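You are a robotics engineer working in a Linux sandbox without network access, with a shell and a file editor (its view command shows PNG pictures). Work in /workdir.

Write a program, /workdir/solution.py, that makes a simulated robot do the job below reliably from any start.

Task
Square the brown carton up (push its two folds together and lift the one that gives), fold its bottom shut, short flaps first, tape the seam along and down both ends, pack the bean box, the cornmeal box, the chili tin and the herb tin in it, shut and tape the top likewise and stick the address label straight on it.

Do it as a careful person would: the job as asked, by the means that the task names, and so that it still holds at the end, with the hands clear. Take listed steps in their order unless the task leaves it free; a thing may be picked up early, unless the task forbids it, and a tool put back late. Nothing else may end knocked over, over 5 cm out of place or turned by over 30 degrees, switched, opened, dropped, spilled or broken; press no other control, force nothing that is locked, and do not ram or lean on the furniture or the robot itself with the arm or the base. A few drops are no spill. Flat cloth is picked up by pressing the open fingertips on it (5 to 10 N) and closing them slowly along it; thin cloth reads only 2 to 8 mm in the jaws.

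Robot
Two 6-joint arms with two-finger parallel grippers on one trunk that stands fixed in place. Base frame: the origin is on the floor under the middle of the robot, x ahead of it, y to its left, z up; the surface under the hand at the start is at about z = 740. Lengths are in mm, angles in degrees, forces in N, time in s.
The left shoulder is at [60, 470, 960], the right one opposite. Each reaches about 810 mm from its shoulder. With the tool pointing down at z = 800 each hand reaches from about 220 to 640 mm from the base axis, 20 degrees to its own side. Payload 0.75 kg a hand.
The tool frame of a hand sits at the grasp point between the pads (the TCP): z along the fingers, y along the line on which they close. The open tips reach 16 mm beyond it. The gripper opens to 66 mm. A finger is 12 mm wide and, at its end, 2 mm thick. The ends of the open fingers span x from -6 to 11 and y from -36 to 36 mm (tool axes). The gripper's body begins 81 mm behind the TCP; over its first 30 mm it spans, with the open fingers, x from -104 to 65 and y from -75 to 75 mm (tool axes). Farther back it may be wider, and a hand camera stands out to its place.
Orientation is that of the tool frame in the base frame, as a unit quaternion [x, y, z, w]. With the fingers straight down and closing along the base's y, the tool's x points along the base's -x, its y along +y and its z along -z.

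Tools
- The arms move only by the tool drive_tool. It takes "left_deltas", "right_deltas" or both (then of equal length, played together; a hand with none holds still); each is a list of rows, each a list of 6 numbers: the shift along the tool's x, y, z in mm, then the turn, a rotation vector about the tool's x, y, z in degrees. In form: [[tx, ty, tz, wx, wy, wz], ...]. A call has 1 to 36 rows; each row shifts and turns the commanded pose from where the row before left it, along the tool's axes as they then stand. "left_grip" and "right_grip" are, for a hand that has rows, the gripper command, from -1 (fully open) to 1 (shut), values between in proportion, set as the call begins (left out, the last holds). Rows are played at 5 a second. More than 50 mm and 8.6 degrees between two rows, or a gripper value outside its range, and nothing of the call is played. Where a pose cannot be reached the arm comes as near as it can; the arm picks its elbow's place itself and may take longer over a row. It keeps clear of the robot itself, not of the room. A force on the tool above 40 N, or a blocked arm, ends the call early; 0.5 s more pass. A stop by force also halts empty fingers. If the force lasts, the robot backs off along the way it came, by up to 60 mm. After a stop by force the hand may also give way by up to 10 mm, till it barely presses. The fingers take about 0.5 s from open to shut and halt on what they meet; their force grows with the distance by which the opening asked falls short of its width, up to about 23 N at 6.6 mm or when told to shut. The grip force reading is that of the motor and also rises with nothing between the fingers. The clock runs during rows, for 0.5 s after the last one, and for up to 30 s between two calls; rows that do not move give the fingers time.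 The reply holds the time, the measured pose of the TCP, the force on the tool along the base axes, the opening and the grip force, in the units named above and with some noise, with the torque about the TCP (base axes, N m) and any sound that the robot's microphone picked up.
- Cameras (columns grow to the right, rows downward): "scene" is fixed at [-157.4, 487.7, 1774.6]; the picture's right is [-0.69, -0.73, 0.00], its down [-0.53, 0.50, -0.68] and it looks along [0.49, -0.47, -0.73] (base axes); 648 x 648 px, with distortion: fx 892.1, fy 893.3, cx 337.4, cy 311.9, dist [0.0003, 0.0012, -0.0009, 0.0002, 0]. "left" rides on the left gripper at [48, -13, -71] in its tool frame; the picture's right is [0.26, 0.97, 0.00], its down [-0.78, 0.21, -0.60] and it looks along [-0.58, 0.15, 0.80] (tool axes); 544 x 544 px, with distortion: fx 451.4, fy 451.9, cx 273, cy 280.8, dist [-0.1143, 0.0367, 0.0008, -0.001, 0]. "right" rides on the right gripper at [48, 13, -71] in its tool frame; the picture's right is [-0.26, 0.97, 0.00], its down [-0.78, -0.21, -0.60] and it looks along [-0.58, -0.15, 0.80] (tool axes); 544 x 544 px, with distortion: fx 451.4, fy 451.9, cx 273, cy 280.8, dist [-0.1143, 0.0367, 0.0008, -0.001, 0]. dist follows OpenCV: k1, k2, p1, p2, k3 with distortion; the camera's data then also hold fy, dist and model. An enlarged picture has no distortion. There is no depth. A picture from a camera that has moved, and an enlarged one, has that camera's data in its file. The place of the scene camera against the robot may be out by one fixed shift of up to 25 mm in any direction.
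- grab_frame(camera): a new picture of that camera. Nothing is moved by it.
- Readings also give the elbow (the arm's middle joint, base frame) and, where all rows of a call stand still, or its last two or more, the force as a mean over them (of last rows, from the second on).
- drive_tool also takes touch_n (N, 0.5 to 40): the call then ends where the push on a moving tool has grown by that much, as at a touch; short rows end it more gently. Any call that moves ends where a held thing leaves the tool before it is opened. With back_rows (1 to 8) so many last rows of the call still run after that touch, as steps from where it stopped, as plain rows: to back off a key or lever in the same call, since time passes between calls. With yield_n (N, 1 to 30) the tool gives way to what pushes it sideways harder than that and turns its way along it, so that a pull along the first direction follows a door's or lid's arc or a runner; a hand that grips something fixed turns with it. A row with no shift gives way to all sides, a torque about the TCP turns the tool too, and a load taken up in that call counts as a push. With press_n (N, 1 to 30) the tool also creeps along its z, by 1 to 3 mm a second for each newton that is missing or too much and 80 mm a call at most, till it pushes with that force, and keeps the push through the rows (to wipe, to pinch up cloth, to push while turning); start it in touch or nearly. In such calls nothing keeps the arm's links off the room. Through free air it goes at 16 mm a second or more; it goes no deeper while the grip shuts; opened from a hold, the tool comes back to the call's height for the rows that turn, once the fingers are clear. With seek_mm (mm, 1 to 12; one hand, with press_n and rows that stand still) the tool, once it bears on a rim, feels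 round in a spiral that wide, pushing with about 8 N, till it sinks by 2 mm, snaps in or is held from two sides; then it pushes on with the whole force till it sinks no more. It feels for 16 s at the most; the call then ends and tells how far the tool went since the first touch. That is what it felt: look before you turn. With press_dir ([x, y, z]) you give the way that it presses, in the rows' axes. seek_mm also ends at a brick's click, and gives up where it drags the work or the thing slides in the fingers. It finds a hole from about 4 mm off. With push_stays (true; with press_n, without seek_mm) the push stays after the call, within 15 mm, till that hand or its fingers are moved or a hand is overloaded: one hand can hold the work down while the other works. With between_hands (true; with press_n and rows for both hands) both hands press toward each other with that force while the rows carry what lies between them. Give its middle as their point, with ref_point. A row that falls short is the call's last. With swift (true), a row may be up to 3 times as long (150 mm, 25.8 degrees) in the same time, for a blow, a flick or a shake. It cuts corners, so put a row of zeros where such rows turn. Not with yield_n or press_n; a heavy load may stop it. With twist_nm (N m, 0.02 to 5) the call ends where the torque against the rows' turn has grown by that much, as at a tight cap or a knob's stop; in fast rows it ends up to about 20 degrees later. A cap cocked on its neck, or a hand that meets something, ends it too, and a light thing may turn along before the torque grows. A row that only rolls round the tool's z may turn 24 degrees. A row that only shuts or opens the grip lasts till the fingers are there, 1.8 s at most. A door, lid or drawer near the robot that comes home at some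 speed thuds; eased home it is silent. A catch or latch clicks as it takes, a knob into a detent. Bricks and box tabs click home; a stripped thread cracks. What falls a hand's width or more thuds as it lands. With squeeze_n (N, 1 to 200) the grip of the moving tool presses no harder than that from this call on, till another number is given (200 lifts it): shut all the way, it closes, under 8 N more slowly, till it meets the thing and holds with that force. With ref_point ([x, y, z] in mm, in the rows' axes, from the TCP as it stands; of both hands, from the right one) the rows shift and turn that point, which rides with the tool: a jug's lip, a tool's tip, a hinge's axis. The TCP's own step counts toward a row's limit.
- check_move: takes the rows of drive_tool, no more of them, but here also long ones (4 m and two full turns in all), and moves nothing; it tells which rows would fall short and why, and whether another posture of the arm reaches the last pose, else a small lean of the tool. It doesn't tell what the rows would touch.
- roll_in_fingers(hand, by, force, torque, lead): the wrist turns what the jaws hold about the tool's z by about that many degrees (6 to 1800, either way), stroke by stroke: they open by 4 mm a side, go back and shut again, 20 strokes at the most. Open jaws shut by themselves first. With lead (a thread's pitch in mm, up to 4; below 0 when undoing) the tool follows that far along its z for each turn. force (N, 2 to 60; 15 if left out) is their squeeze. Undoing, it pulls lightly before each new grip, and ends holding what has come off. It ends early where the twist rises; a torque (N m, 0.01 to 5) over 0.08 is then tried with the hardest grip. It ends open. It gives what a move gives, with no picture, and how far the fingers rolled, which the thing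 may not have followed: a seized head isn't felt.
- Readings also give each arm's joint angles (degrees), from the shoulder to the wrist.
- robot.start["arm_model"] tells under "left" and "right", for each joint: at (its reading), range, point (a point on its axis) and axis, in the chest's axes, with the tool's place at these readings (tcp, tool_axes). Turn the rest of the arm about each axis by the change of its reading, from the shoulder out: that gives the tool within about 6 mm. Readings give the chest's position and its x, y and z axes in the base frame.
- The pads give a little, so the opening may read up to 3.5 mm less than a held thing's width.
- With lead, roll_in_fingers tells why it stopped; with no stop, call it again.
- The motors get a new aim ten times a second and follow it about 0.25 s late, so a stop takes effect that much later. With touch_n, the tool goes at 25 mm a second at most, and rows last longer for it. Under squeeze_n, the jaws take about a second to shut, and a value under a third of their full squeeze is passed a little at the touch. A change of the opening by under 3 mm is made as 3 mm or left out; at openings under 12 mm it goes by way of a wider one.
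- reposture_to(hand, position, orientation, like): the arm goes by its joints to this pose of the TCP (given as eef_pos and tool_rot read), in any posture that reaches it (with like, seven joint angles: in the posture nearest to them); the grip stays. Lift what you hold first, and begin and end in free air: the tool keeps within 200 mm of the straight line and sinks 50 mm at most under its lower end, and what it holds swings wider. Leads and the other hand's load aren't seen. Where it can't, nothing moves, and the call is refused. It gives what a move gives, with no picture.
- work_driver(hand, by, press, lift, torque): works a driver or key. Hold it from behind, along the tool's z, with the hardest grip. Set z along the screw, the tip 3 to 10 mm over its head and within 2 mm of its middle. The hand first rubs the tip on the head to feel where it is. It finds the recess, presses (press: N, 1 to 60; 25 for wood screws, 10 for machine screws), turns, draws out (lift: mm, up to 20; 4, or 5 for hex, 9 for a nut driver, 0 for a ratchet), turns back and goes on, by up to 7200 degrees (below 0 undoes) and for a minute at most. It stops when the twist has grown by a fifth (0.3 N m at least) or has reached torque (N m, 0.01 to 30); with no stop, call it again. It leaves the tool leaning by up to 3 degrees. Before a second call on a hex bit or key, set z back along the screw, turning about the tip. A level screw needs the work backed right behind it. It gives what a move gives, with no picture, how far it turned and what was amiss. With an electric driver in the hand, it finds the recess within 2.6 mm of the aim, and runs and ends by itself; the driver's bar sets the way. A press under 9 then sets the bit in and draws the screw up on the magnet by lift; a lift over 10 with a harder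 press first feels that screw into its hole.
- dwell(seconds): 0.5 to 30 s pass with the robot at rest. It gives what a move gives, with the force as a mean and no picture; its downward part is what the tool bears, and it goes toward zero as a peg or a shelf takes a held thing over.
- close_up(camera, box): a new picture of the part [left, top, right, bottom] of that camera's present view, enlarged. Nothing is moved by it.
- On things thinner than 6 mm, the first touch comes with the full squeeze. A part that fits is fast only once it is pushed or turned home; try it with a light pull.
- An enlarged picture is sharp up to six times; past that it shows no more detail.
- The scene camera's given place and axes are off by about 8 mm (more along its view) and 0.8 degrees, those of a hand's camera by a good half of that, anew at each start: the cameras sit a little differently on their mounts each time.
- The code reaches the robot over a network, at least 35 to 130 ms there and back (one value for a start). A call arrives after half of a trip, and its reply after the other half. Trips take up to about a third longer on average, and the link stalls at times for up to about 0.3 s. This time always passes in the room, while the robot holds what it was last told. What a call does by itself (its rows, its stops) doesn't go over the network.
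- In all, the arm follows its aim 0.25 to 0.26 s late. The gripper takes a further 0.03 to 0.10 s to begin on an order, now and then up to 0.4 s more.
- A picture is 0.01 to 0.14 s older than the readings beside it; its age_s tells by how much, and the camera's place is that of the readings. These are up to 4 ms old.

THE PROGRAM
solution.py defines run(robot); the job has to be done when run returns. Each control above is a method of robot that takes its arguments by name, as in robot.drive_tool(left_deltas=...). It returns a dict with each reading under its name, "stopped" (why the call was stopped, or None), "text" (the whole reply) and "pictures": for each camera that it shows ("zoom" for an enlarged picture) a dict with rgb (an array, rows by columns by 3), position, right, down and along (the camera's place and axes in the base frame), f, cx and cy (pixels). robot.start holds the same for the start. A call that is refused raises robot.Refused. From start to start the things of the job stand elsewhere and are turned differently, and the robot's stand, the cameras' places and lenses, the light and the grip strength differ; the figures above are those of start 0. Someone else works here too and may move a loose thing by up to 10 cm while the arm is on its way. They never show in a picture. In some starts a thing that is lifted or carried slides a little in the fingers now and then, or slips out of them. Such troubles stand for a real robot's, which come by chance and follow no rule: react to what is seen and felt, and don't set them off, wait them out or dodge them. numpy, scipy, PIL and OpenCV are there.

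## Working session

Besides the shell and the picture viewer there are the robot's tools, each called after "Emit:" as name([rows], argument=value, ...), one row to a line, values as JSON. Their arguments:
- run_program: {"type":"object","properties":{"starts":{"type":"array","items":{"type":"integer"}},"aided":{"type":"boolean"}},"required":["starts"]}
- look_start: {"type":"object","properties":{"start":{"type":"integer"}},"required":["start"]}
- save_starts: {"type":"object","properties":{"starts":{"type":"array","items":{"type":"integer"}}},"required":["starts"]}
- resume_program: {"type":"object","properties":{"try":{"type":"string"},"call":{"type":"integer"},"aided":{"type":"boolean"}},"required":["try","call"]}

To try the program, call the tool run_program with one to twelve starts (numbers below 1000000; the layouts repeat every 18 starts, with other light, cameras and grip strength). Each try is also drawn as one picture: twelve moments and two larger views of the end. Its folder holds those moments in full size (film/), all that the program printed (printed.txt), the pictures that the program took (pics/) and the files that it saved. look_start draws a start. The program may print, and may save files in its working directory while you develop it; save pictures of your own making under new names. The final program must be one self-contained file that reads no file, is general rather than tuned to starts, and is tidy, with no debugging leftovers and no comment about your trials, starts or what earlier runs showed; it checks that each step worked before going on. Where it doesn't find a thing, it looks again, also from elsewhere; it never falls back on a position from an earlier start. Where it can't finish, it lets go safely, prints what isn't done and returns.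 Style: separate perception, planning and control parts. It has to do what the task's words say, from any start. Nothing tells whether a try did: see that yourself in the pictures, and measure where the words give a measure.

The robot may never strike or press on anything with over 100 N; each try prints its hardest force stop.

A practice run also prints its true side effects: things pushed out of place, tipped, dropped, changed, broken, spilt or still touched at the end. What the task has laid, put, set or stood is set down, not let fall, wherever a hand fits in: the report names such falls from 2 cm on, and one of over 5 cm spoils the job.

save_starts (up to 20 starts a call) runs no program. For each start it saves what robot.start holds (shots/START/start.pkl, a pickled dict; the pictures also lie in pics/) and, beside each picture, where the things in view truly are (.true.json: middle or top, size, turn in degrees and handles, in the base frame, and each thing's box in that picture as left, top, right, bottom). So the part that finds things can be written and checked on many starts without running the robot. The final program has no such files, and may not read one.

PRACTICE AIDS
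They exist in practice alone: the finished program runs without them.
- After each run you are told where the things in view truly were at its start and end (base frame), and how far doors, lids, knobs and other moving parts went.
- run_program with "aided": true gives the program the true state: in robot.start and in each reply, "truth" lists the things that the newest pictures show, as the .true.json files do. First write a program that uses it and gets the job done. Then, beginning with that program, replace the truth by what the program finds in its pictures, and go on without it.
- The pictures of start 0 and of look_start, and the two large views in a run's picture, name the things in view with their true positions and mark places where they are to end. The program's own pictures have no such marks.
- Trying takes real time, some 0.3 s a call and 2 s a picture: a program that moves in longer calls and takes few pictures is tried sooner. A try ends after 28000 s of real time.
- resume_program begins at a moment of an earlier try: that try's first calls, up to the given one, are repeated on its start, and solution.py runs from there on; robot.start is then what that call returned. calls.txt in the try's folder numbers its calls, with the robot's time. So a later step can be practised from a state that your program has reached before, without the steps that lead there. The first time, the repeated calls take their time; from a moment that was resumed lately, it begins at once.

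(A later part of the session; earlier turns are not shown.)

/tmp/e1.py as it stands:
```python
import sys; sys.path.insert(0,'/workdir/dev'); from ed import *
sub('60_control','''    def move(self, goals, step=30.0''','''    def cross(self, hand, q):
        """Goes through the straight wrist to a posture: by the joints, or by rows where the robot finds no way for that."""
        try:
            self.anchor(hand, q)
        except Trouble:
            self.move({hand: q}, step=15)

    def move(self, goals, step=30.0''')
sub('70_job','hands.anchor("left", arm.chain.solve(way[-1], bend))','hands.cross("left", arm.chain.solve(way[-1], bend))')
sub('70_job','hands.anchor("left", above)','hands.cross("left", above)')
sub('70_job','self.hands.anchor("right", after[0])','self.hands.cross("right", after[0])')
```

```bash
cd /workdir; cat parts/30_things.py parts/40_views.py
```

```text
# ======================================================================================================================
# Models: the things
# ======================================================================================================================

TABLE = 740.0
BASE = Pose()
TABLE_BLOCK, PLATFORM = Box(BASE, (150, -1200, 0), (1200, 1200, TABLE)), Box(BASE, (-500, -700, 0), (185, 700, 830))
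COLUMNS = [Box(Pose(Chain(hand).shoulder), (-55, -55, -130), (55, 55, 60)) for hand in HANDS]

FAR, LEFT, NEAR, RIGHT, TOP = range(5)
CARD, HALF_LENGTH, HALF_WIDTH, WALL, FLAP = 3.5, 110.0, 75.0, 101.0, 75.5
# Tape is heard to come off the gun once for each stretch of about this length. It goes so far down each end.
TAPE_STRETCH, END_TAPE = 18.3, 50.0


class Carton:
    """The carton as panels. Its frame sits amid the rim that is worked on, z out of that end and x along the seam.

    corner is the angle between the walls (90 when square); upper and lower are the flaps' angles at that end and at
    the other one, 0 in line with their walls and 90 shut.
    """

    def __init__(self, pose, corner=90.0, upper=(0, 0, 0, 0), lower=(0, 0, 0, 0)):
        self.pose, self.corner, self.upper, self.lower = pose, corner, vec(*upper), vec(*lower)

    @classmethod
    def lying(cls, spot, corner):
        """On a long wall, whose middle and long edge the level frame spot gives, its bottom flaps toward -x."""
        middle = vec(-WALL / 2, -HALF_WIDTH * cosd(corner), CARD + HALF_WIDTH * sind(corner))
        return cls(spot @ Pose(middle, axes(-X, x=Y)), corner)

    @classmethod
    def standing(cls, spot, corner, upper, upright):
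        """On its shut bottom, or else on its top flaps, over the level frame spot."""
        height = WALL + (CARD / 2 if upright else FLAP)
        return cls(spot @ Pose(Z * height), corner, upper, [90 * upright] * 4)

    @property
    def upright(self):
        return self.lower.min() > 45

    def wall(self, side):
        """The frame amid a wall's upper hinge: y along it, x outward. Also the wall's half length and its inset."""
        across = vec(cosd(self.corner), sind(self.corner), 0)
        out, middle, half, inset = ((np.cross(across, Z), X * HALF_LENGTH, HALF_WIDTH, CARD) if side in (FAR, NEAR)
                                    else (Y, across * HALF_WIDTH, HALF_LENGTH, 0))
        sign = 1 if side in (FAR, LEFT) else -1
        return self.pose @ Pose(sign * (middle + out * CARD / 2) - Z * inset, axes(Z, x=sign * out)), half, inset

    def hinge(self, side):
        return self.wall(side)[0]

    def flap(self, side, angle=None):
        frame, half, inset = self.wall(side)
        turn = Pose(R=rot(Y, -(self.upper[side] if angle is None else angle)))
        half -= 3 if inset else 1
        return Box(frame @ turn, (-CARD / 2, -half, 0), (CARD / 2, half, FLAP))

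    def body(self):
        """The walls, and the lower flaps with them."""
        panels = []
        for side in range(4):
            frame, half, inset = self.wall(side)
            depth = WALL - 2 * inset
            panels.append(Box(frame, (-CARD / 2, -half, -depth), (CARD / 2, half, 0)))
            half -= 3 if inset else 1
            panels.append(Box(frame @ Pose(-Z * depth, rot(Y, self.lower[side])), (-CARD / 2, -half, -FLAP),
                              (CARD / 2, half, 0)))
        return panels

    def blocks(self, without=()):
        return self.body() + [self.flap(side) for side in range(4) if side not in without]

    def solids(self):
        return [block.corners() for block in self.blocks()]

    def stretches(self, face):
        """Frames amid each stretch of tape on a face, x out of the face and y across the tape."""
        if face == TOP:
            middles = np.arange(TAPE_STRETCH / 2 - HALF_LENGTH, HALF_LENGTH, TAPE_STRETCH)
            return [self.pose @ Pose((along, 0, CARD / 2), axes(X, x=Z)) for along in middles]
        return [self.hinge(face) @ Pose((CARD / 2, 0, CARD - END_TAPE * share)) for share in (1 / 6, 1 / 2, 5 / 6)]

    def moved(self, shift):
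        return Carton(self.pose.moved(shift), self.corner, self.upper, self.lower)

    def swayed(self, angle):
        """The same carton shifted to its left on the long flaps that it stands on."""
        shift = self.pose.y * FLAP * sind(angle)
        return Carton(self.pose.moved(shift), self.corner, self.upper, self.lower + (0, angle, 0, -angle))

    def with_flaps(self, angles):
        """The same carton with the upper flaps of a dict at other angles."""
        return Carton(self.pose, self.corner, [angles.get(side, self.upper[side]) for side in range(4)], self.lower)


def rectangle(x, y, z, middle=(0, 0)):
    """Points round a level rectangle of these half sides."""
    along, across = np.arange(-x, x, 1.0), np.arange(-y, y, 1.0)
    sides = [(t, y) for t in along] + [(-t, -y) for t in along] + [(x, -t) for t in across] + [(-x, t) for t in across]
    return np.c_[np.add(sides, middle), np.full(len(sides), z)]


def circle(radius, z, middle=(0, 0), count=90):
    angles = np.linspace(0, 360, count, endpoint=False)
    return np.c_[middle[0] + radius * cosd(angles), middle[1] + radius * sind(angles), np.full(count, z)]


# A loose thing as it lies, in a level frame on the table: blocks that hold it, the marks of its top (tint, weight,
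# points), the turn after which it looks the same, the cell that it is sought with, the least score of a find, and how
# wide it is between the fingers.
Kind = namedtuple("Kind", "blocks marks period cell least width")
GOODS_HEIGHT, GOODS_WIDTH, LABEL_HEIGHT, GUN_HEIGHT = 40.0, 50.0, 75.5, 29.0


def goods_kind(hue, length, width, height, labelled):
    """A box or, as long as it is wide, a tin. Its upper face is white in a coloured frame, or all of that colour."""
    def ring(inset):
        if length == width:
            return circle(width / 2 - inset, height)
        return rectangle(length / 2 - inset, width / 2 - inset, height)

    if labelled:
        marks = [(hue, 1, ring(1.5)), (hue, -0.8, ring(5.5)), ("bright", 0.6, ring(5.5)), ("bright", -0.6, ring(1.5))]
    else:
        marks = [(hue, 0.6, ring(3)), (hue, 0.4, ring(13)), (hue, -1, ring(-5)), ("bright", -0.5, ring(9))]
    block = (-length / 2, -width / 2, 0), (length / 2, width / 2, height)
    return Kind([block], marks, 0 if length == width else 180, 2.5, 0.55 if labelled else 0.45, width)


def goods_lies(hue, length):
    """A box or tin as it stands, on its side, and upside down."""
    return [goods_kind(hue, length, GOODS_WIDTH, GOODS_HEIGHT, True),
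            goods_kind(hue, length, GOODS_HEIGHT, GOODS_WIDTH, length > GOODS_WIDTH),
            goods_kind(hue, length, GOODS_WIDTH, GOODS_HEIGHT, False)]


GOODS = {"bean box": goods_lies("blue", 105), "cornmeal box": goods_lies("yellow", 105),
         "chili tin": goods_lies("red", 50), "herb tin": goods_lies("green", 50)}

# The label on its feeder: the frame lies under the label's middle, x from its free end toward the feeder.
LABEL = Kind([((-36, -61, 0), (87, 61, LABEL_HEIGHT)), ((-70, -50, 60), (0, 50, LABEL_HEIGHT))],
             [("bright", 1, rectangle(55, 36, LABEL_HEIGHT)), ("bright", -0.7, rectangle(59, 40, LABEL_HEIGHT)),
              ("bright", -0.6, rectangle(46, 49, LABEL_HEIGHT, (26, 0))[46 + 46:])], 360, 3.0, 0.2, 0)

STUCK_LABEL = Kind([], [("bright", 1, rectangle(55, 36, 0)), ("bright", -1, rectangle(60, 41, 0))], 180, 3.0, 0.25, 0)

# The tape gun on its side plate: the frame lies under the roller, x from the handle toward the roller, y toward the
# roll. Overturned, it has its handle at the same place in the frame, and the plate hides most of the roll's red hub.
HANDLE, HANDLE_WIDTH, ROLL, OVERTURNED_ROLL = (-230, 32.6), 22.0, (-108.5, 58), (-108.5, 7.2)
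HANDLE_MARKS = [("red", 1, rectangle(62, 8, 45, HANDLE)), ("red", -0.5, rectangle(68, 14, 45, HANDLE))]
GUN = Kind([((-295, 21, 13), (-165, 44, 45)), ((-165, 3, 0), (-53, 113, 58)), ((-60, -12, 0), (12, 45, 58))],
           HANDLE_MARKS + [("red", 1, circle(33, 56, ROLL)), ("red", -1, circle(41, 56, ROLL))], 360, 4.0, 0.9, HANDLE_WIDTH)
OVERTURNED_GUN = GUN._replace(
    blocks=[GUN.blocks[0], ((-170, -48, 0), (-53, 72, 58)), ((-60, 10, 0), (12, 77, 58))],
    marks=[("red", 1, rectangle(53, 8, 45, (-238, HANDLE[1]))), ("red", -0.7, rectangle(60, 14, 45, (-238, HANDLE[1]))),
           ("red", 0.4, circle(31, 56, OVERTURNED_ROLL)[57:79]), ("red", -0.6, circle(33, 56, ROLL)[:45]),
           ("red", -0.4, rectangle(8, 6, 56, (-168, HANDLE[1])))], least=0.7)

# The flat carton, in the frame of Carton.lying.
FLAT = Kind([((-126, -262, 0), (126, 112, 12))],
            [("brown", 1, rectangle(120, 180, 8, (0, -75))), ("brown", -1, rectangle(133, 192, 8, (0, -75)))], 180, 6.0, 0.4, 0)

# The ways in which each loose thing may lie: as it should, and after a fall.
LIES = {**GOODS, "label": [LABEL], "tape gun": [GUN, OVERTURNED_GUN], "flat carton": [FLAT]}

# Until the table has been seen, all of it counts as laden, and its far side as walled off.
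UNSEEN = [Box(BASE, (150, -1200, 0), (1200, 1200, 835)), Box(Pose((570, 0, TABLE), rot(Y, 12)), (0, -900, 0), (300, 900, 340))]


def blocks_of(kind, spot):
    return [Box(spot, low, high) for low, high in kind.blocks]


class Scene:
    """What is known of the room: fixed blocks, the spot and lie of each loose thing, and the opened carton."""

    def __init__(self):
        self.fixed, self.spots, self.carton, self.bare = UNSEEN, {}, None, None
        self.kinds = {name: lies[0] for name, lies in LIES.items()}

    def blocks_of(self, name):
        return blocks_of(self.kinds[name], self.spots[name])

    def blocks(self, without=()):
        """All that is in the way, but for the named things; "table" and "carton" may be named too."""
        blocks = [PLATFORM, *COLUMNS] + self.fixed + ([] if "table" in without else [TABLE_BLOCK])
        blocks += [block for name in self.spots if name not in without for block in self.blocks_of(name)]
        return blocks if self.carton is None or "carton" in without else blocks + self.carton.blocks()
# ======================================================================================================================
# Perception: pictures, and the calibration of arms and cameras from them
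# ======================================================================================================================

class View:
    """A hand camera's picture, freed of distortion, with the posture that it was taken in."""

    HUES = {"brown": (5, 0.42, 0.8), "yellow": (17, 0.7, 4), "red": (-24, 0.55, 1.5), "blue": (183, 0.6, 1.5),
            "green": (130, 0.3, 1)}

    def __init__(self, picture, hand, joints, opening):
        self.hand, self.joints, self.opening = hand, joints, opening
        self.focal = vec(picture["f"], picture.get("fy", picture["f"]))
        self.centre = vec(picture["cx"], picture["cy"])
        matrix = np.array([[self.focal[0], 0, self.centre[0]], [0, self.focal[1], self.centre[1]], [0, 0, 1]])
        self.rgb = cv2.undistort(np.ascontiguousarray(picture["rgb"]), matrix, vec(*picture.get("dist", [0] * 5)))
        self.size, self.cast, self.tints = len(self.rgb), np.zeros(2), {}
        camera = Pose(picture["position"], axes(picture["along"], x=picture["right"]))
        self.on_tool = Chain(hand).pose(joints).inv() @ camera
        self.place(Chain(hand).pose(joints), Pose(), 3)

    def place(self, tool, mount, margin=1):
        """Sets the camera's frame from the tool's, and marks what the fingers leave open."""
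        self.pose = tool @ self.on_tool @ mount
        self.open = np.ones(self.rgb.shape[:2], np.float32)
        for side in (-1, 1):
            finger = [(x + sign * margin, side * (self.opening / 2 + y), z + margin) for xs, ys, z in
                      (((-5, 11), (-margin, 4), 17), ((-27, 27), (-margin, 23), -42), ((-20, 20), (-margin, 25), -60))
                      for x, sign in zip(xs, (-1, 1)) for y in ys]
            self.fill(self.open, tool @ finger, 0)

    def hide(self, centres, radii):
        """Marks what balls cover as not open."""
        depths = (centres - self.pose.p) @ self.pose.z
        for pixel, depth, radius in zip(self.project(centres), depths, radii):
            if depth > radius and np.abs(pixel).max() < 3000:
                cv2.circle(self.open, pixel.astype(int).tolist(), int(1.1 * radius * self.focal[0] / depth), 0, -1)

    def camera(self, chain, offsets, mount):
        return chain.pose(self.joints + offsets) @ self.on_tool @ mount

    def chroma(self):
        """Warmth and greenness of each pixel, less the camera's cast."""
        red, green, blue = np.moveaxis(np.log(cv2.GaussianBlur(self.rgb.astype(np.float32), (0, 0), 0.7) + 8), 2, 0)
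        return np.stack([red - blue, green - (red + blue) / 2], 2) - self.cast

    def tint(self, name):
        """How much of a hue, or of brightness, each pixel has, from 0 to 1."""
        if name not in self.tints:
            if name == "bright":
                strength = self.rgb.min(2) / np.percentile(self.rgb.min(2), 99)
            else:
                angle, full, purity = self.HUES[name]
                chroma = self.chroma()
                along, across = np.moveaxis(chroma @ rot(Z, angle)[:2, :2], 2, 0)
                strength = (along - purity * np.abs(across)) / full
                if name == "brown":
                    strength = np.maximum(strength, self.glaring_card(chroma))
            self.tints[name] = np.clip(strength, 0, 1).astype(np.float32)
        return self.tints[name]

    def glaring_card(self, chroma):
        """How much like card the pixels are whose red is overexposed: undecided, or more by their green against blue."""
        return np.clip((self.rgb[..., 0] - 236.0) / 10, 0, 1) * np.maximum(chroma @ vec(0.5, 1) / 0.18, 0.29)

    def project(self, points):
        local = (np.asarray(points) - self.pose.p) @ self.pose.R
        return local[..., :2] / np.maximum(local[..., 2:], 5) * self.focal + self.centre

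    def rays(self, pixels):
        flat = (np.asarray(pixels, float) - self.centre) / self.focal
        return unit(np.concatenate([flat, np.ones_like(flat[..., :1])], -1) @ self.pose.R.T)

    def at_height(self, pixels, z):
        rays = self.rays(pixels)
        return self.pose.p + rays * (z - self.pose.p[2]) / np.minimum(rays[..., 2:], -1e-3)

    def fill(self, image, points, value=1):
        """Paints the convex hull of points into an image of any scale."""
        scale = len(image) / self.size
        pixels = np.clip((self.project(points) + 0.5) * scale - 0.5, -3000, 3000)
        cv2.fillConvexPoly(image, cv2.convexHull(np.round(pixels * 8).astype(np.int32)), value, shift=3)

    def sample(self, image, pixels):
        """An image's values at pixels; 0 outside it."""
        return ndimage.map_coordinates(image, [pixels[..., 1], pixels[..., 0]], order=1, output=float)

    def sees(self, points):
        return self.sample(self.open, self.project(points)) > 0.99


def feature_tracks(views):
    """Marks seen in three views or more: arrays of view number, mark number and place on the unit image plane."""
    sift, places, looks = cv2.SIFT_create(1200, contrastThreshold=0.02, enable_precise_upscale=True), [], []
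    for view in views:
        keys, found = sift.detectAndCompute(cv2.cvtColor(view.rgb, cv2.COLOR_RGB2GRAY), view.open.astype(np.uint8))
        found = np.ones((0, 128), np.float32) if found is None else found
        places.append((np.reshape([key.pt for key in keys], (-1, 2)) - view.centre) / view.focal)
        looks.append(np.sqrt(found / found.sum(1, keepdims=True)))
    pairs = []
    for a, b in itertools.combinations([n for n in range(len(views)) if len(places[n]) > 20], 2):
        likeness = looks[a] @ looks[b].T
        i, j = np.arange(len(likeness)), likeness.argmax(1)
        best, mutual = likeness[i, j], likeness.argmax(0)[j] == i
        likeness[i, j] = 0
        rays = [unit(np.c_[places[n][k], np.ones(len(k))] @ views[n].pose.R.T) for n, k in ((a, i), (b, j))]
        plane = unit(np.cross(views[b].pose.p - views[a].pose.p, rays[0]))
        keep = mutual & (1 - best < 0.65 * (1 - likeness.max(1))) & (np.abs(np.sum(plane * rays[1], 1)) < 0.2)
        i, j = i[keep], j[keep]
        if len(i) >= 12:
            inliers = cv2.findEssentialMat(places[a][i], places[b][j], np.eye(3), cv2.USAC_MAGSAC, 0.999, 0.003)[1]
            if inliers is not None and inliers.sum() >= 12:
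                pairs.append((a, b, i[inliers[:, 0] > 0], j[inliers[:, 0] > 0]))
    track_of = {}
    for a, b, first, second in sorted(pairs, key=lambda pair: -len(pair[2])):
        for i, j in zip(first, second):
            one, two = track_of.setdefault((a, i), {a: i}), track_of.setdefault((b, j), {b: j})
            if not one.keys() & two.keys():
                one.update(two)
                track_of.update({member: one for member in two.items()})
    tracks = {id(track): track for track in track_of.values() if len(track) >= 3}.values()
    rows = np.reshape([(n, mark, *places[n][k]) for mark, track in enumerate(tracks) for n, k in track.items()], (-1, 4))
    return rows[:, 0].astype(int), rows[:, 1].astype(int), rows[:, 2:]


def summed(groups, values, count):
    total = np.zeros((count,) + values.shape[1:])
    np.add.at(total, groups, values)
    return total


def meeting_points(origins, rays, groups):
    """For each group of rays the point nearest to them all."""
    across = np.eye(3) - rays[:, :, None] * rays[:, None]
    count = groups.max() + 1
    return np.linalg.solve(summed(groups, across, count) + 1e-9 * np.eye(3),
                           summed(groups, across @ origins[..., None], count))[..., 0]


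def calibrate(views):
    """Bundle adjustment for each arm's six joint offsets and the six errors of its camera's mount.

    Gives these by hand, and the marks that were placed well.
    """
    seen_in, marks, places = feature_tracks(views)
    if len(marks) < 300:
        raise Trouble("too few marks are in view to calibrate the arms")
    shared, count, total = 12 * len(HANDS), len(views), marks.max() + 1
    spread = np.r_[np.tile([1.2, 0.7, 0.7, 2.5, 1, 4, 4, 4, 6, 0.4, 0.4, 0.4], len(HANDS)), np.tile([0.5] * 3 + [0.08] * 3, count)]
    state, points = np.zeros(len(spread)), None
    owned = [np.r_[12 * HANDS.index(view.hand) + np.arange(12), shared + 6 * n + np.arange(6)]
             for n, view in enumerate(views)]

    def camera(view, x):
        return view.camera(Chain(view.hand), x[:6], nudge(x[6:12])) @ nudge(x[12:])

    for stage, scale in enumerate(np.repeat([30, 15, 8, 4, 2, 1], 3)):
        poses = [camera(view, state[own]) for view, own in zip(views, owned)]
        if stage % 3 == 0:
            effect = np.zeros((count, 6, len(state)))
            for n, (view, own, pose) in enumerate(zip(views, owned, poses)):
                for k, change in zip(own, np.eye(18) * 0.01):
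                    moved = camera(view, state[own] + change)
                    effect[n, :, k] = np.r_[moved.p - pose.p, np.radians(rotvec(moved.R @ pose.R.T))] / 0.01
            effect = effect.reshape(6 * count, -1)
        turns, origins = np.array([pose.R for pose in poses])[seen_in], np.array([pose.p for pose in poses])[seen_in]
        if stage in (0, 3, 6):
            points = meeting_points(origins, unit(np.einsum("nij,nj->ni", turns, np.c_[places, np.ones(len(places))])), marks)
        reach = points[marks] - origins
        local = np.einsum("nji,nj->ni", turns, reach)
        depth = np.maximum(local[:, 2:], 50)
        miss = (local[:, :2] / depth - places) * views[0].focal
        root = (1 + (norm(miss) / scale) ** 2)[:, None, None] ** -0.5
        lens = np.concatenate([np.tile(np.eye(2), (len(depth), 1, 1)), -(local[:, :2] / depth)[..., None]], 2)
        by_point = root * (lens * (views[0].focal / depth)[..., None]) @ turns.transpose(0, 2, 1)
        by_camera = np.concatenate([-by_point, np.cross(by_point, reach[:, None])], 2)
        rows = np.arange(len(marks) + 1)
        cameras = sparse.bsr_matrix((by_camera, seen_in, rows), shape=(2 * len(marks), 6 * count))
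        structure = sparse.bsr_matrix((by_point, marks, rows), shape=(2 * len(marks), 3 * total))
        blocks = np.linalg.inv(summed(marks, by_point.transpose(0, 2, 1) @ by_point, total) + 1e-4 * np.eye(3))
        inverse = sparse.bsr_matrix((blocks, np.arange(total), np.arange(total + 1)))
        cross, weighted = cameras.T @ structure, (root[..., 0] * miss).ravel()
        reduced = (cameras.T @ cameras - cross @ inverse @ cross.T).toarray()
        slope = cameras.T @ weighted - cross @ (inverse @ (structure.T @ weighted))
        step = -np.linalg.solve(effect.T @ reduced @ effect + np.diag(spread ** -2), effect.T @ slope + state / spread ** 2)
        points = points - (inverse @ (structure.T @ weighted + cross.T @ (effect @ step))).reshape(-1, 3)
        state += step
    good = norm(miss) < 1.5
    found = {hand: (state[12 * n:12 * n + 6], nudge(state[12 * n + 6:12 * n + 12])) for n, hand in enumerate(HANDS)}
    return found, points[np.bincount(marks[good], minlength=total) >= 3]
```

```bash
cd /workdir; sed -i "s#'60_control'#'parts/60_control.py'#; s#'70_job'#'parts/70_job.py'#" /tmp/e1.py; ./py /tmp/e1.py; ./build; grep -n "cross(" dev/sol.py | grep -v np.cross; sed -n '/def seek/,$p' parts/65_skills.py; sed -n '1,330p' parts/70_job.py
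```

```text
1475:    def cross(self, hand, q):
2237:        self.hands.cross("right", after[0])
2423:            hands.cross("left", arm.chain.solve(way[-1], bend))
2430:            hands.cross("left", above)
    def seek(self, name):
        """Looks the table over for a thing; gives its spot."""
        for postures in (OVERVIEWS, CALIBRATION_POSTURES):
            found = find_strayed(self.tour(postures), name, *SEARCH[name])
            if found is not None:
                self.scene.spots[name], self.scene.kinds[name] = found
                return self.scene.spots[name]
        raise Trouble(f"the {name} is not to be seen")

    def relocate(self, hand, name):
        """Finds a thing again that is not where it was last seen; a second view shows what the fingers hid in the first."""
        spots, kinds, views = self.scene.spots, self.scene.kinds, []
        middle = np.mean([points.mean(0) for _, _, points in kinds[name].marks], 0)
        for azimuth in (-45, -110):
            views.append(self.look(hand, spots[name] @ middle, azimuth * SIDE[hand], 12, 400))
            found = find_strayed(views, name, spots[name], 150 + 2 * norm(middle[:2]))
            spots[name], kinds[name] = found or (spots[name], kinds[name])
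        if found is None:
            self.seek(name)

    def verify(self, view, name):
        """Corrects a thing's spot from a near view; raises Trouble where it has been moved."""
        kind, last = self.scene.kinds[name], self.scene.spots[name]
        spot = find([view], kind, last, 40, 25)
        if spot is None or norm(spot.p - last.p) > 25 or abs(wrap(spot.yaw - last.yaw)) > 14:
            self.relocate(view.hand, name)
            raise Trouble(f"the {name} was not where it had been")
        self.scene.spots[name] = spot
        return spot

    def reach_round(self, hand, pose):
        """Takes the open fingers round a thing; where one lands on it, tries again a little to that side. Gives the pose."""
        hands = self.hands
        for _ in range(4):
            hands.move({hand: pose}, step=12)
            lever = -hands.moment(hand) @ pose.x
            if abs(lever) < 0.2 or (pose.p - hands.pose(hand).p) @ pose.z < 4:
                return pose
            hands.move({hand: pose.ahead(-35)})
            pose = pose.moved(4.5 * np.sign(lever) * pose.y)
            hands.move({hand: pose.ahead(-35)})
        raise Trouble("the fingers do not get round it")

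    def grasp(self, hand, load, *forces):
        """Shuts a hand on a thing with one force after the other. It counts as held even if that is cut short."""
        try:
            for force in forces:
                self.hands.grip(hand, 0, squeeze_n=force)
        finally:
            self.arms[hand].load, self.arms[hand].opening = load, self.scene.kinds[load.name].width

    def pick(self, hand, name, grasp, skew=BASE):
        """Lifts a box or tin off the table; grasp is the tool's pose in its frame once it is held."""
        body = blocks_of(self.scene.kinds[name], grasp.inv())[0]
        self.travel(hand, hover(self.scene.spots[name] @ skew @ grasp), FULL_OPENING)
        pose = self.verify(self.snap(hand), name) @ skew @ grasp
        self.hands.move({hand: pose.ahead(-40)}, opening={hand: GRASP_OPENING if skew is BASE else FULL_OPENING})
        self.hands.settle(hand)
        pose = self.reach_round(hand, pose)
        self.grasp(hand, Load(name, grasp, body.balls(), 1.2, body.pose.p), 12)
        self.hands.move({hand: [pose.moved(Z * 15), pose.moved(Z * 70)]}, step=15)
        self.check_hold(hand)

    def check_hold(self, hand):
        """Where a hand has lost its load, finds that again and raises Trouble."""
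        arm = self.arms[hand]
        name, held = arm.load.name, self.hands.pose(hand) @ arm.load.grasp.inv()
        if not -8 < self.hands.opening(hand) - self.scene.kinds[name].width < 6:
            arm.load, self.scene.spots[name] = None, level(*held.p[:2], TABLE, held.yaw)
            self.hands.grip(hand, FULL_OPENING)
            self.relocate(hand, name)
            raise Trouble(f"the {name} is not in the hand")

    def set_down(self, hand, place):
        name, pose = self.arms[hand].load.name, place @ self.arms[hand].load.grasp
        self.travel(hand, pose.moved(Z * 70), without=[name])
        self.check_hold(hand)
        self.hands.move({hand: pose.moved(Z * 12)}, step=20)
        self.hands.move({hand: pose}, step=5)
        self.arms[hand].load, self.scene.spots[name] = None, place
        self.hands.grip(hand, GRASP_OPENING)
        self.hands.move({hand: [pose.ahead(-40), hover(pose)]})

    def shift(self, name, places):
        """Takes a box or tin to one of the places; False if no hand can."""
        plan = plan_shift(self.spaces([name]), self.scene.kinds[name], self.scene.spots[name], places)
        if plan is None:
            return False
        hand, skew, grasp, place = plan
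        self.park(OTHER[hand])
        self.pick(hand, name, grasp, skew)
        self.set_down(hand, place)
        return True

    def bring(self, name, space, grasps, room):
        """Takes a box or tin out of a room to where the arm of a space can get it, if need be by way of another place."""
        def places(arm_space, choice, blocks):
            return (place for place in free_places(self.scene, name, blocks) if best_grasp(arm_space, place, choice)[0] > 9)

        if self.shift(name, places(space, grasps, room)):
            return True
        left, plumb = self.spaces([name])["left"], goods_grasps(self.scene.kinds[name], [0])
        flat = blocks_of(FLAT, self.scene.spots["flat carton"]) if "flat carton" in self.scene.spots else []
        return (best_grasp(left, self.scene.spots[name], plumb)[0] <= 6
                and self.shift(name, places(left, plumb, [Box(block.pose, -block.half - 25, block.half + 25) for block in flat]))
                and self.shift(name, places(space, grasps, room)))
# ======================================================================================================================
# The job
# ======================================================================================================================

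# From where the standing carton is looked at, in this order: hand, azimuth, tilt and distance.
VIEWPOINTS = [("left", -60, 55, 400), ("right", 150, 12, 350), ("right", 75, 66, 380), ("left", -80, 30, 380),
              ("right", 40, 45, 420), ("left", -35, 45, 420)]
# From where the tape on each face is looked at, and by how much it differs from the card at the least.
TAPE_VIEWPOINTS = {TOP: [("right", 150, 12, 350), ("right", 100, 42, 300), ("left", -80, 42, 300), ("right", 60, 20, 300)],
                   FAR: [("right", 135, 45, 280), ("right", 170, 25, 280)],
                   NEAR: [("right", 45, 45, 280), ("left", -45, 45, 300)]}
TAPE_CONTRAST = 0.12
# The walls warm the light inside the carton by about this much.
INSIDE_CAST = vec(0.22, 0)


class Job(Worker):
    """The steps of the job, each of which checks its own outcome."""

    RETRIES = 11

    def __init__(self, robot):
        super().__init__(robot)
        self.sites = self.lying = self.holding = self.gun_home = self.label_skew = None
        self.hook_rise, self.squeeze_torque, self.label_laid = -0.7, 7.6, False

    def attempt(self, step):
        """Does a step; after trouble it frees the hands, looks at the carton again and does what is left of the step."""
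        for retry in range(self.RETRIES + 1):
            try:
                if retry:
                    self.recover()
                return step()
            except Trouble:
                if retry == self.RETRIES:
                    raise

    def free_hands(self):
        """Draws both hands back from the work and puts down what they carry. A peeled label has no place but the carton."""
        for hand in ("right", "left"):
            if self.arms[hand].load is None and 0.5 < self.hands.opening(hand) < 8:
                self.hands.grip(hand, 30)
            if hand == "left":
                self.let_up()
            self.back_off(hand)
        for hand, arm in self.arms.items():
            if arm.load is not None and arm.load.name != "label":
                self.check_hold(hand)
                if arm.load.name in GOODS:
                    self.set_down(hand, self.scene.spots[arm.load.name])
                else:
                    self.put_gun_back()

    def recover(self):
        self.free_hands()
        if self.scene.carton is not None and self.scene.carton.pose.z[2] > 0.5:
            self.sight_carton([hand for hand in HANDS if self.arms[hand].load is None])

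    def give_up(self):
        """Leaves the work with the hands empty and clear, as far as they can be got so."""
        for act in (self.free_hands, self.free_hands, self.finish):
            with contextlib.suppress(Trouble):
                act()

    def seek(self, name):
        self.let_up()
        return super().seek(name)

    def stands_in(self, name, room):
        return gap_between(self.scene.blocks_of(name), room) < -8

    def make_room(self):
        """Chooses where to work, and moves the goods that stand there, or that could not be fetched once the carton does."""
        spots, kinds = self.scene.spots, self.scene.kinds
        self.sites = choose_sites(self.spaces([*GOODS, "flat carton", "table"]), spots["flat carton"])
        room = working_room(self.sites, spots["flat carton"])
        carton = Carton.standing(upright_spot(self.sites.station), 90, (0, -28, 0, -28), True).blocks()

        def later(name):
            return self.spaces([name, "flat carton"], carton)["left"]

        for _ in range(2 * len(GOODS)):
            hindering = [name for name in GOODS if self.stands_in(name, room)]
            remote = [name for name in GOODS if best_grasp(later(name), spots[name], goods_grasps(kinds[name]))[0] < 6]
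            if not any(self.bring(name, later(name), goods_grasps(kinds[name], (0, 12, -12)), room) for name in hindering + remote):
                break
        if hindering:
            raise Trouble("the goods could not be put aside")

    def sight_flat(self):
        last = self.scene.spots["flat carton"]
        self.park("left")
        view = self.look("right", last @ vec(0, -HALF_WIDTH, 0), 30, 12, 420)
        spot = find([view], FLAT, last, 130, 45) or self.seek("flat carton")
        (x, y, yaw), _, _ = fit_outline([view], "brown", lambda v: Carton.lying(level(v[0], v[1], TABLE, v[2]), 2).solids(),
                                        (*spot.p[:2], spot.yaw), (8, 8, 3), (9, 6, 4, 3))
        self.scene.spots["flat carton"] = level(x, y, TABLE, yaw)
        return self.scene.spots["flat carton"]

    def place_flat(self):
        """Drags the flat carton, one end at a time, to where both hands reach its folds; gives its spot."""
        goal = self.sites.flat
        for _ in range(8):
            spot = self.sight_flat()
            misses = {along: norm(goal @ (Y * along) - spot @ (Y * along)) for along in (70, -220)}
            if max(misses.values()) < 14:
                return spot
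            along = 70 if misses[70] > 14 else -220
            space = self.space("right", ["flat carton", "table"], 0)
            ways = [[flat_drag(spot.blend(goal, share), along, turn) for share in (0, 0.5, 1)] for turn in range(0, 360, 30)]
            way = max(ways, key=lambda poses: space.rate(poses) - abs(self.arms["right"].chain.solve(poses[0])[5]) / 50)
            self.travel("right", way[0].moved(Z * 40), 0)
            self.hands.move({"right": way[0].moved(Z * 3)}, step=12)
            self.hands.move({"right": way[:1] * 5 + way[1:]}, step=10, press_n=6)
            self.hands.withdraw("right", Z * 50)
        raise Trouble("the flat carton could not be drawn into place")

    def sight_tube(self, spot):
        """Finds the lying carton, however far it is open; gives its spot and its corner's angle."""
        def build(values):
            return Carton.lying(level(*values[:2], TABLE, values[2]), values[3])

        starts = [(spot.p[0], spot.p[1] + shift, spot.yaw, corner) for corner in range(2, 136, 22) for shift in (-50, 0, 50, 100)]
        views, middle = [], spot @ vec(-30, 0, 75)
        for round_ in range(2):
            views += [self.look("right", middle, 40 + 40 * round_, 35, 400), self.look("left", middle, -55 - 25 * round_, 45, 420)]
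            values = find_carton(views, build, starts, (16, 16, 5, 10))
            if values is not None:
                self.scene.spots.pop("flat carton", None)
                self.scene.carton, self.lying = build(values), level(*values[:2], TABLE, values[2])
                return self.lying, max(values[3], 2)
        raise Trouble("the carton is not to be made out")

    def lift_fold(self, spot, corner):
        """Pushes the folds together and lifts the right one.

        That takes a hook at just the fold's height: lower, the carton comes up flat; higher, the hook slips over it.
        """
        hands, rise = self.hands, self.hook_rise
        outward = {hand: spot.y * SIDE[hand] for hand in HANDS}
        starts = {"left": fold_stop(spot, corner).moved(outward["left"] * 8),
                  "right": fold_hook(spot, corner).moved(outward["right"] * 8 + Z * rise)}

        def squeeze(stages):
            hands.move({"left": [pressing(fold_stop(spot, angle), force * outward["right"] - 3 * Z) for angle, force in stages],
                        "right": [pressing(fold_hook(spot, angle).moved(Z * rise * (angle < 20)), force * outward["left"])
                                  for angle, force in stages]}, step=7)

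        for hand, opening in (("right", FULL_OPENING), ("left", 0)):
            self.travel(hand, starts[hand].ahead(-50), opening)
        hands.move({hand: starts[hand].moved(Z * 6) for hand in HANDS}, step=12)
        hands.move({"left": pressing(starts["left"], -3 * Z), "right": starts["right"]}, step=4)
        hands.settle("right")
        most = squeeze_limit(spot, self.squeeze_torque)
        stages = (2.1, 12), (4, 0.9 * most), (10, most), (20, 16), (32, 9), (45, 5)
        squeeze([(corner, 3)] + [stage for stage in stages if stage[0] > corner])
        view = self.snap("right")
        if max((corner, 45), key=lambda angle: likeness([view], "brown", Carton.lying(spot, angle).solids())) < 45:
            span = norm(hands.pose("left") @ FINGERTIP - hands.pose("right") @ (FINGERTIP - Y * FULL_OPENING / 2))
            if span > 2 * (HALF_LENGTH + HALF_WIDTH) - 10:
                self.hook_rise, self.squeeze_torque = rise + 2, 8.8
                squeeze([(20, 3), (corner, 0)])
            else:
                self.hook_rise = rise - 2.5
            hands.move({hand: self.hands.pose(hand).moved(outward[hand] * 10).ahead(-50) for hand in HANDS})
            raise Trouble("the fold did not give")

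    def bend_over(self, spot, corner):
        """Opens the carton on, and bends it so far past square that it springs back to square; gives its spot."""
        hands, tube = self.hands, spot.moved(spot.y * ((self.sites.tube.p - spot.p) @ spot.y))
        stages = [(spot.blend(tube, share), corner + (90 - corner) * share) for share in np.linspace(0.1, 1, 10)]
        hands.move({"left": [pressing(fold_stop(*stage).moved(Z * 3), -4 * spot.y) for stage in stages],
                    "right": [pressing(fold_hook(*stage), 4 * spot.y) for stage in stages]}, step=12)
        hands.move({"right": pressing(top_drag(tube, 90), 4 * spot.y - 18 * Z)}, step=5, turn=3)
        away = fold_stop(tube, 90).ahead(-30)
        hands.move({"left": [away, away.moved(tube.y * 110 + Z * 130)]})
        hands.move({"right": [pressing(top_drag(tube, angle), np.interp(angle, (100, 135), (-18, -7)) * Z + 3 * spot.y)
                              for angle in np.linspace(94, 135, 10)]}, step=8)
        hands.call("dwell", seconds=8)
        hands.move({"right": [pressing(top_drag(tube, angle), -4 * Z) for angle in np.linspace(130, 105, 6)]
                    + [top_drag(tube, 100).moved(Z * 50)]}, step=12)
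        return tube

    def square(self):
        spot, corner = (None, 2) if self.lying is None else self.sight_tube(self.lying)
        if corner < 6:
            self.scene.spots.setdefault("flat carton", spot)
            self.scene.carton = None
            spot = self.lying = self.place_flat()
        if corner < 80:
            self.lift_fold(spot, corner)
            self.lying = self.bend_over(spot, max(corner, 45))
            self.scene.carton = Carton.lying(self.lying, 90)
            if self.sight_tube(self.lying)[1] < 80:
                raise Trouble("the carton would not stay square")

    def stand(self):
        """Takes the tube by a short flap and stands it on the station, bottom up."""
        hands, tube = self.hands, self.scene.carton
        if tube.pose.z[2] < 0.5:
            goal, pinch = Carton.standing(self.sites.station, tube.corner, (0, 0, 0, 0), False), flap_pinch(tube)
            self.park("left")
            self.travel("right", (tube.pose @ pinch).ahead(-40), 40)
            hands.move({"right": tube.pose @ pinch}, step=12)
            if not 0.5 < hands.grip("right", 0, squeeze_n=200) < 7:
                hands.move({"right": (tube.pose @ pinch).ahead(-40)}, opening={"right": 40})
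                self.sight_tube(self.lying)
                raise Trouble("the flap is not in the hand")
            hands.move({"right": [frame @ pinch for frame in turning_up(tube, goal)]}, step=20)
            self.scene.carton = goal
            hands.move({"right": goal.pose @ pinch}, step=6)
            hands.grip("right", 30)
            hands.move({"right": (goal.pose @ pinch).ahead(-50)}, step=15)
        self.sight_carton()

    def sight_carton(self, hands=HANDS):
        """Finds the standing carton again: where it is, how square it is and how its flaps stand.

        Bottom up it stands on its long flaps, on which it can sway aside till the short ones touch the table.
        """
        known = self.scene.carton

        def build(values):
            lower = known.lower if known.upright else (0, values[8], 0, values[9])
            return Carton(level(*values[:2], known.pose.p[2], values[2]), values[3], values[4:8], lower)

        def values_of(carton):
            feet = [] if known.upright else carton.lower[[LEFT, RIGHT]]
            return np.r_[carton.pose.p[:2], carton.pose.yaw, carton.corner, carton.upper, feet]

        guesses = [known] + [known.with_flaps({side: angle}) for side in range(4) for angle in (0, 45)]
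        guesses += [known.with_flaps({LEFT: 53, RIGHT: 53})] + [known.swayed(angle) for angle in (-17, 17) if not known.upright]
        spread, views = (12, 12, 4, 3, 12, 12, 12, 12, 6, 6)[:len(values_of(known))], []
        for hand, *viewpoint in (entry for entry in VIEWPOINTS if entry[0] in hands):
            views.append(self.look(hand, known.pose.p - Z * 25, *viewpoint))
            if len(views) == 3:
                guesses += [known.moved(vec(x, y, 0)) for x in (-60, 0, 60) for y in (-60, 0, 60)]
            values = find_carton(views, build, list(map(values_of, guesses)), spread) if len(views) > 1 else None
            if values is not None:
                self.scene.carton = build(values)
                return self.scene.carton
        raise Trouble("the carton is not to be made out")

    def fold_short(self, side):
        """Bends a short flap so far in that it stays nearly shut."""
        hands, carton = self.hands, self.scene.carton
        farthest = 131 if carton.upright else 138

        def pull(angle, depth):
            return flap_pull(carton, side, angle, 1, 1 if side == FAR else -1, depth, 46 if side == FAR else 42)

        first = max(carton.upper[side] - 4, -10)
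        self.travel("right", pull(first, -35), 0)
        hands.move({"right": [pull(angle, np.interp(angle, (first, first + 3, 30, 60), (0, 8, 6, 2)))
                              for angle in np.r_[first, np.linspace(first + 3, farthest, 24)]]}, step=10)
        hands.call("dwell", seconds=6)
        hands.move({"right": [pull(122, 0), pull(108, 0), pull(108, -130)]})
        self.scene.carton = carton.with_flaps({side: 78})

    def fold_shorts(self):
        for side in (FAR, NEAR):
            if self.scene.carton.upper[side] < 65:
                self.park("left")
                self.fold_short(side)
                if self.sight_carton().upper[side] < 65:
                    raise Trouble("a short flap did not stay in")

    def fold_longs(self):
        """Folds the long flaps over the short ones, which the right hand holds down till the first one covers them.

        Ends with the left hand holding both shut.
        """
        hands, carton = self.hands, self.scene.carton

        def push(side, first, last, depth):
            return [flap_push(carton, side, angle, depth) for angle in np.linspace(first, last, int(abs(last - first) / 5) + 2)]

        covered = max(carton.upper[[LEFT, RIGHT]]) > 28
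        if covered:
            carton = self.scene.carton = carton.with_flaps({side: min(carton.upper[side], 40) for side in (LEFT, RIGHT)})
        else:
            self.travel("right", short_flap_hold(carton, 110), FULL_OPENING)
        self.travel("left", flap_push(carton, LEFT, carton.upper[LEFT], -25), 0)
        if not covered:
            hands.move({"right": short_flap_hold(carton, 35)})
            hands.move({"right": short_flap_hold(carton, -6)}, step=6)
            hands.move({"left": push(LEFT, carton.upper[LEFT], 35, 6)}, step=8, hold=1)
            hands.move({"right": [short_flap_hold(carton, 40), short_flap_hold(carton, 110),
                                  short_flap_hold(carton, 120).moved(-carton.pose.y * 100)]})
        hands.move({"left": push(LEFT, carton.upper[LEFT] if covered else 35, 88, 3)}, step=10, hold=8)
        keep = [flap_keep(carton, angle, np.interp(angle, (50, 90), (0, 8))) for angle in range(27, 91, 7)]
        hands.move({"left": push(LEFT, 80, 32, -7) + [keep[0].pose.moved(Z * 30)] + keep}, step=12)
        self.scene.carton = carton.with_flaps({LEFT: 85})
        self.travel("right", flap_push(carton, RIGHT, carton.upper[RIGHT], -25), 0)
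        hands.move({"right": push(RIGHT, carton.upper[RIGHT], 50, 6) + push(RIGHT, 55, 85, 3) + [seam_hold(carton, -1)]}, step=8)
        hands.call("dwell", seconds=3)
        hands.move({"left": [keep[-1].pose.moved(carton.pose.y * y + Z * z) for y, z in ((5, 30), (50, 110))]}, step=15)
        self.scene.carton = carton.with_flaps({LEFT: 88, RIGHT: 85, FAR: 88, NEAR: 88})
        self.hold_down(self.sight_carton(["left"]), -55)
        hands.move({"right": [seam_hold(carton, 35), seam_hold(carton, 70).moved(-carton.pose.y * 70)]})
        self.scene.carton = self.scene.carton.with_flaps(dict.fromkeys(range(4), 90))
        if min(self.sight_carton(["right"]).upper[[LEFT, RIGHT]]) < 70:
            raise Trouble("a long flap did not stay shut")

    def hold_down(self, carton, along, force=22):
        """The left hand presses both long flaps shut, and the carton onto the table."""
        way = [pressing(straddle(carton, along, 0), -force * Z)]
        if self.holding != along:
            self.let_up()
            self.travel("left", straddle(carton, along, 75).moved(carton.pose.y * 6), FULL_OPENING)
            self.holding, way = along, [straddle(carton, along, 8)] + way
        self.hands.move({"left": way}, step=10)

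    def let_up(self):
        if self.holding is not None:
            carton, along, self.holding = self.scene.carton, self.holding, None
            self.hands.move({"left": [straddle(carton, along, 30), straddle(carton, along, 75).moved(carton.pose.y * 150)]})

    def sight_gun(self):
        spot = self.scene.spots["tape gun"]
        spot = self.verify(self.look("right", spot @ vec(-160, 40, 40), spot.yaw, 20, 340), "tape gun")
        self.gun_home = self.gun_home or spot
        return spot

    def swing_gun_home(self):
        """Brings the gun back from where it has fallen, whichever side up; it hangs by its tail on the way. Gives its spot."""
        hands, scene = self.hands, self.scene
        space = Space(self.arms["right"], scene.blocks(["tape gun"]), self.arms["left"], 44)
        up, down = plan_gun_swing(space, scene.spots["tape gun"], scene.kinds["tape gun"] is not GUN, self.gun_home)
        self.travel("right", up[0], 44)
```

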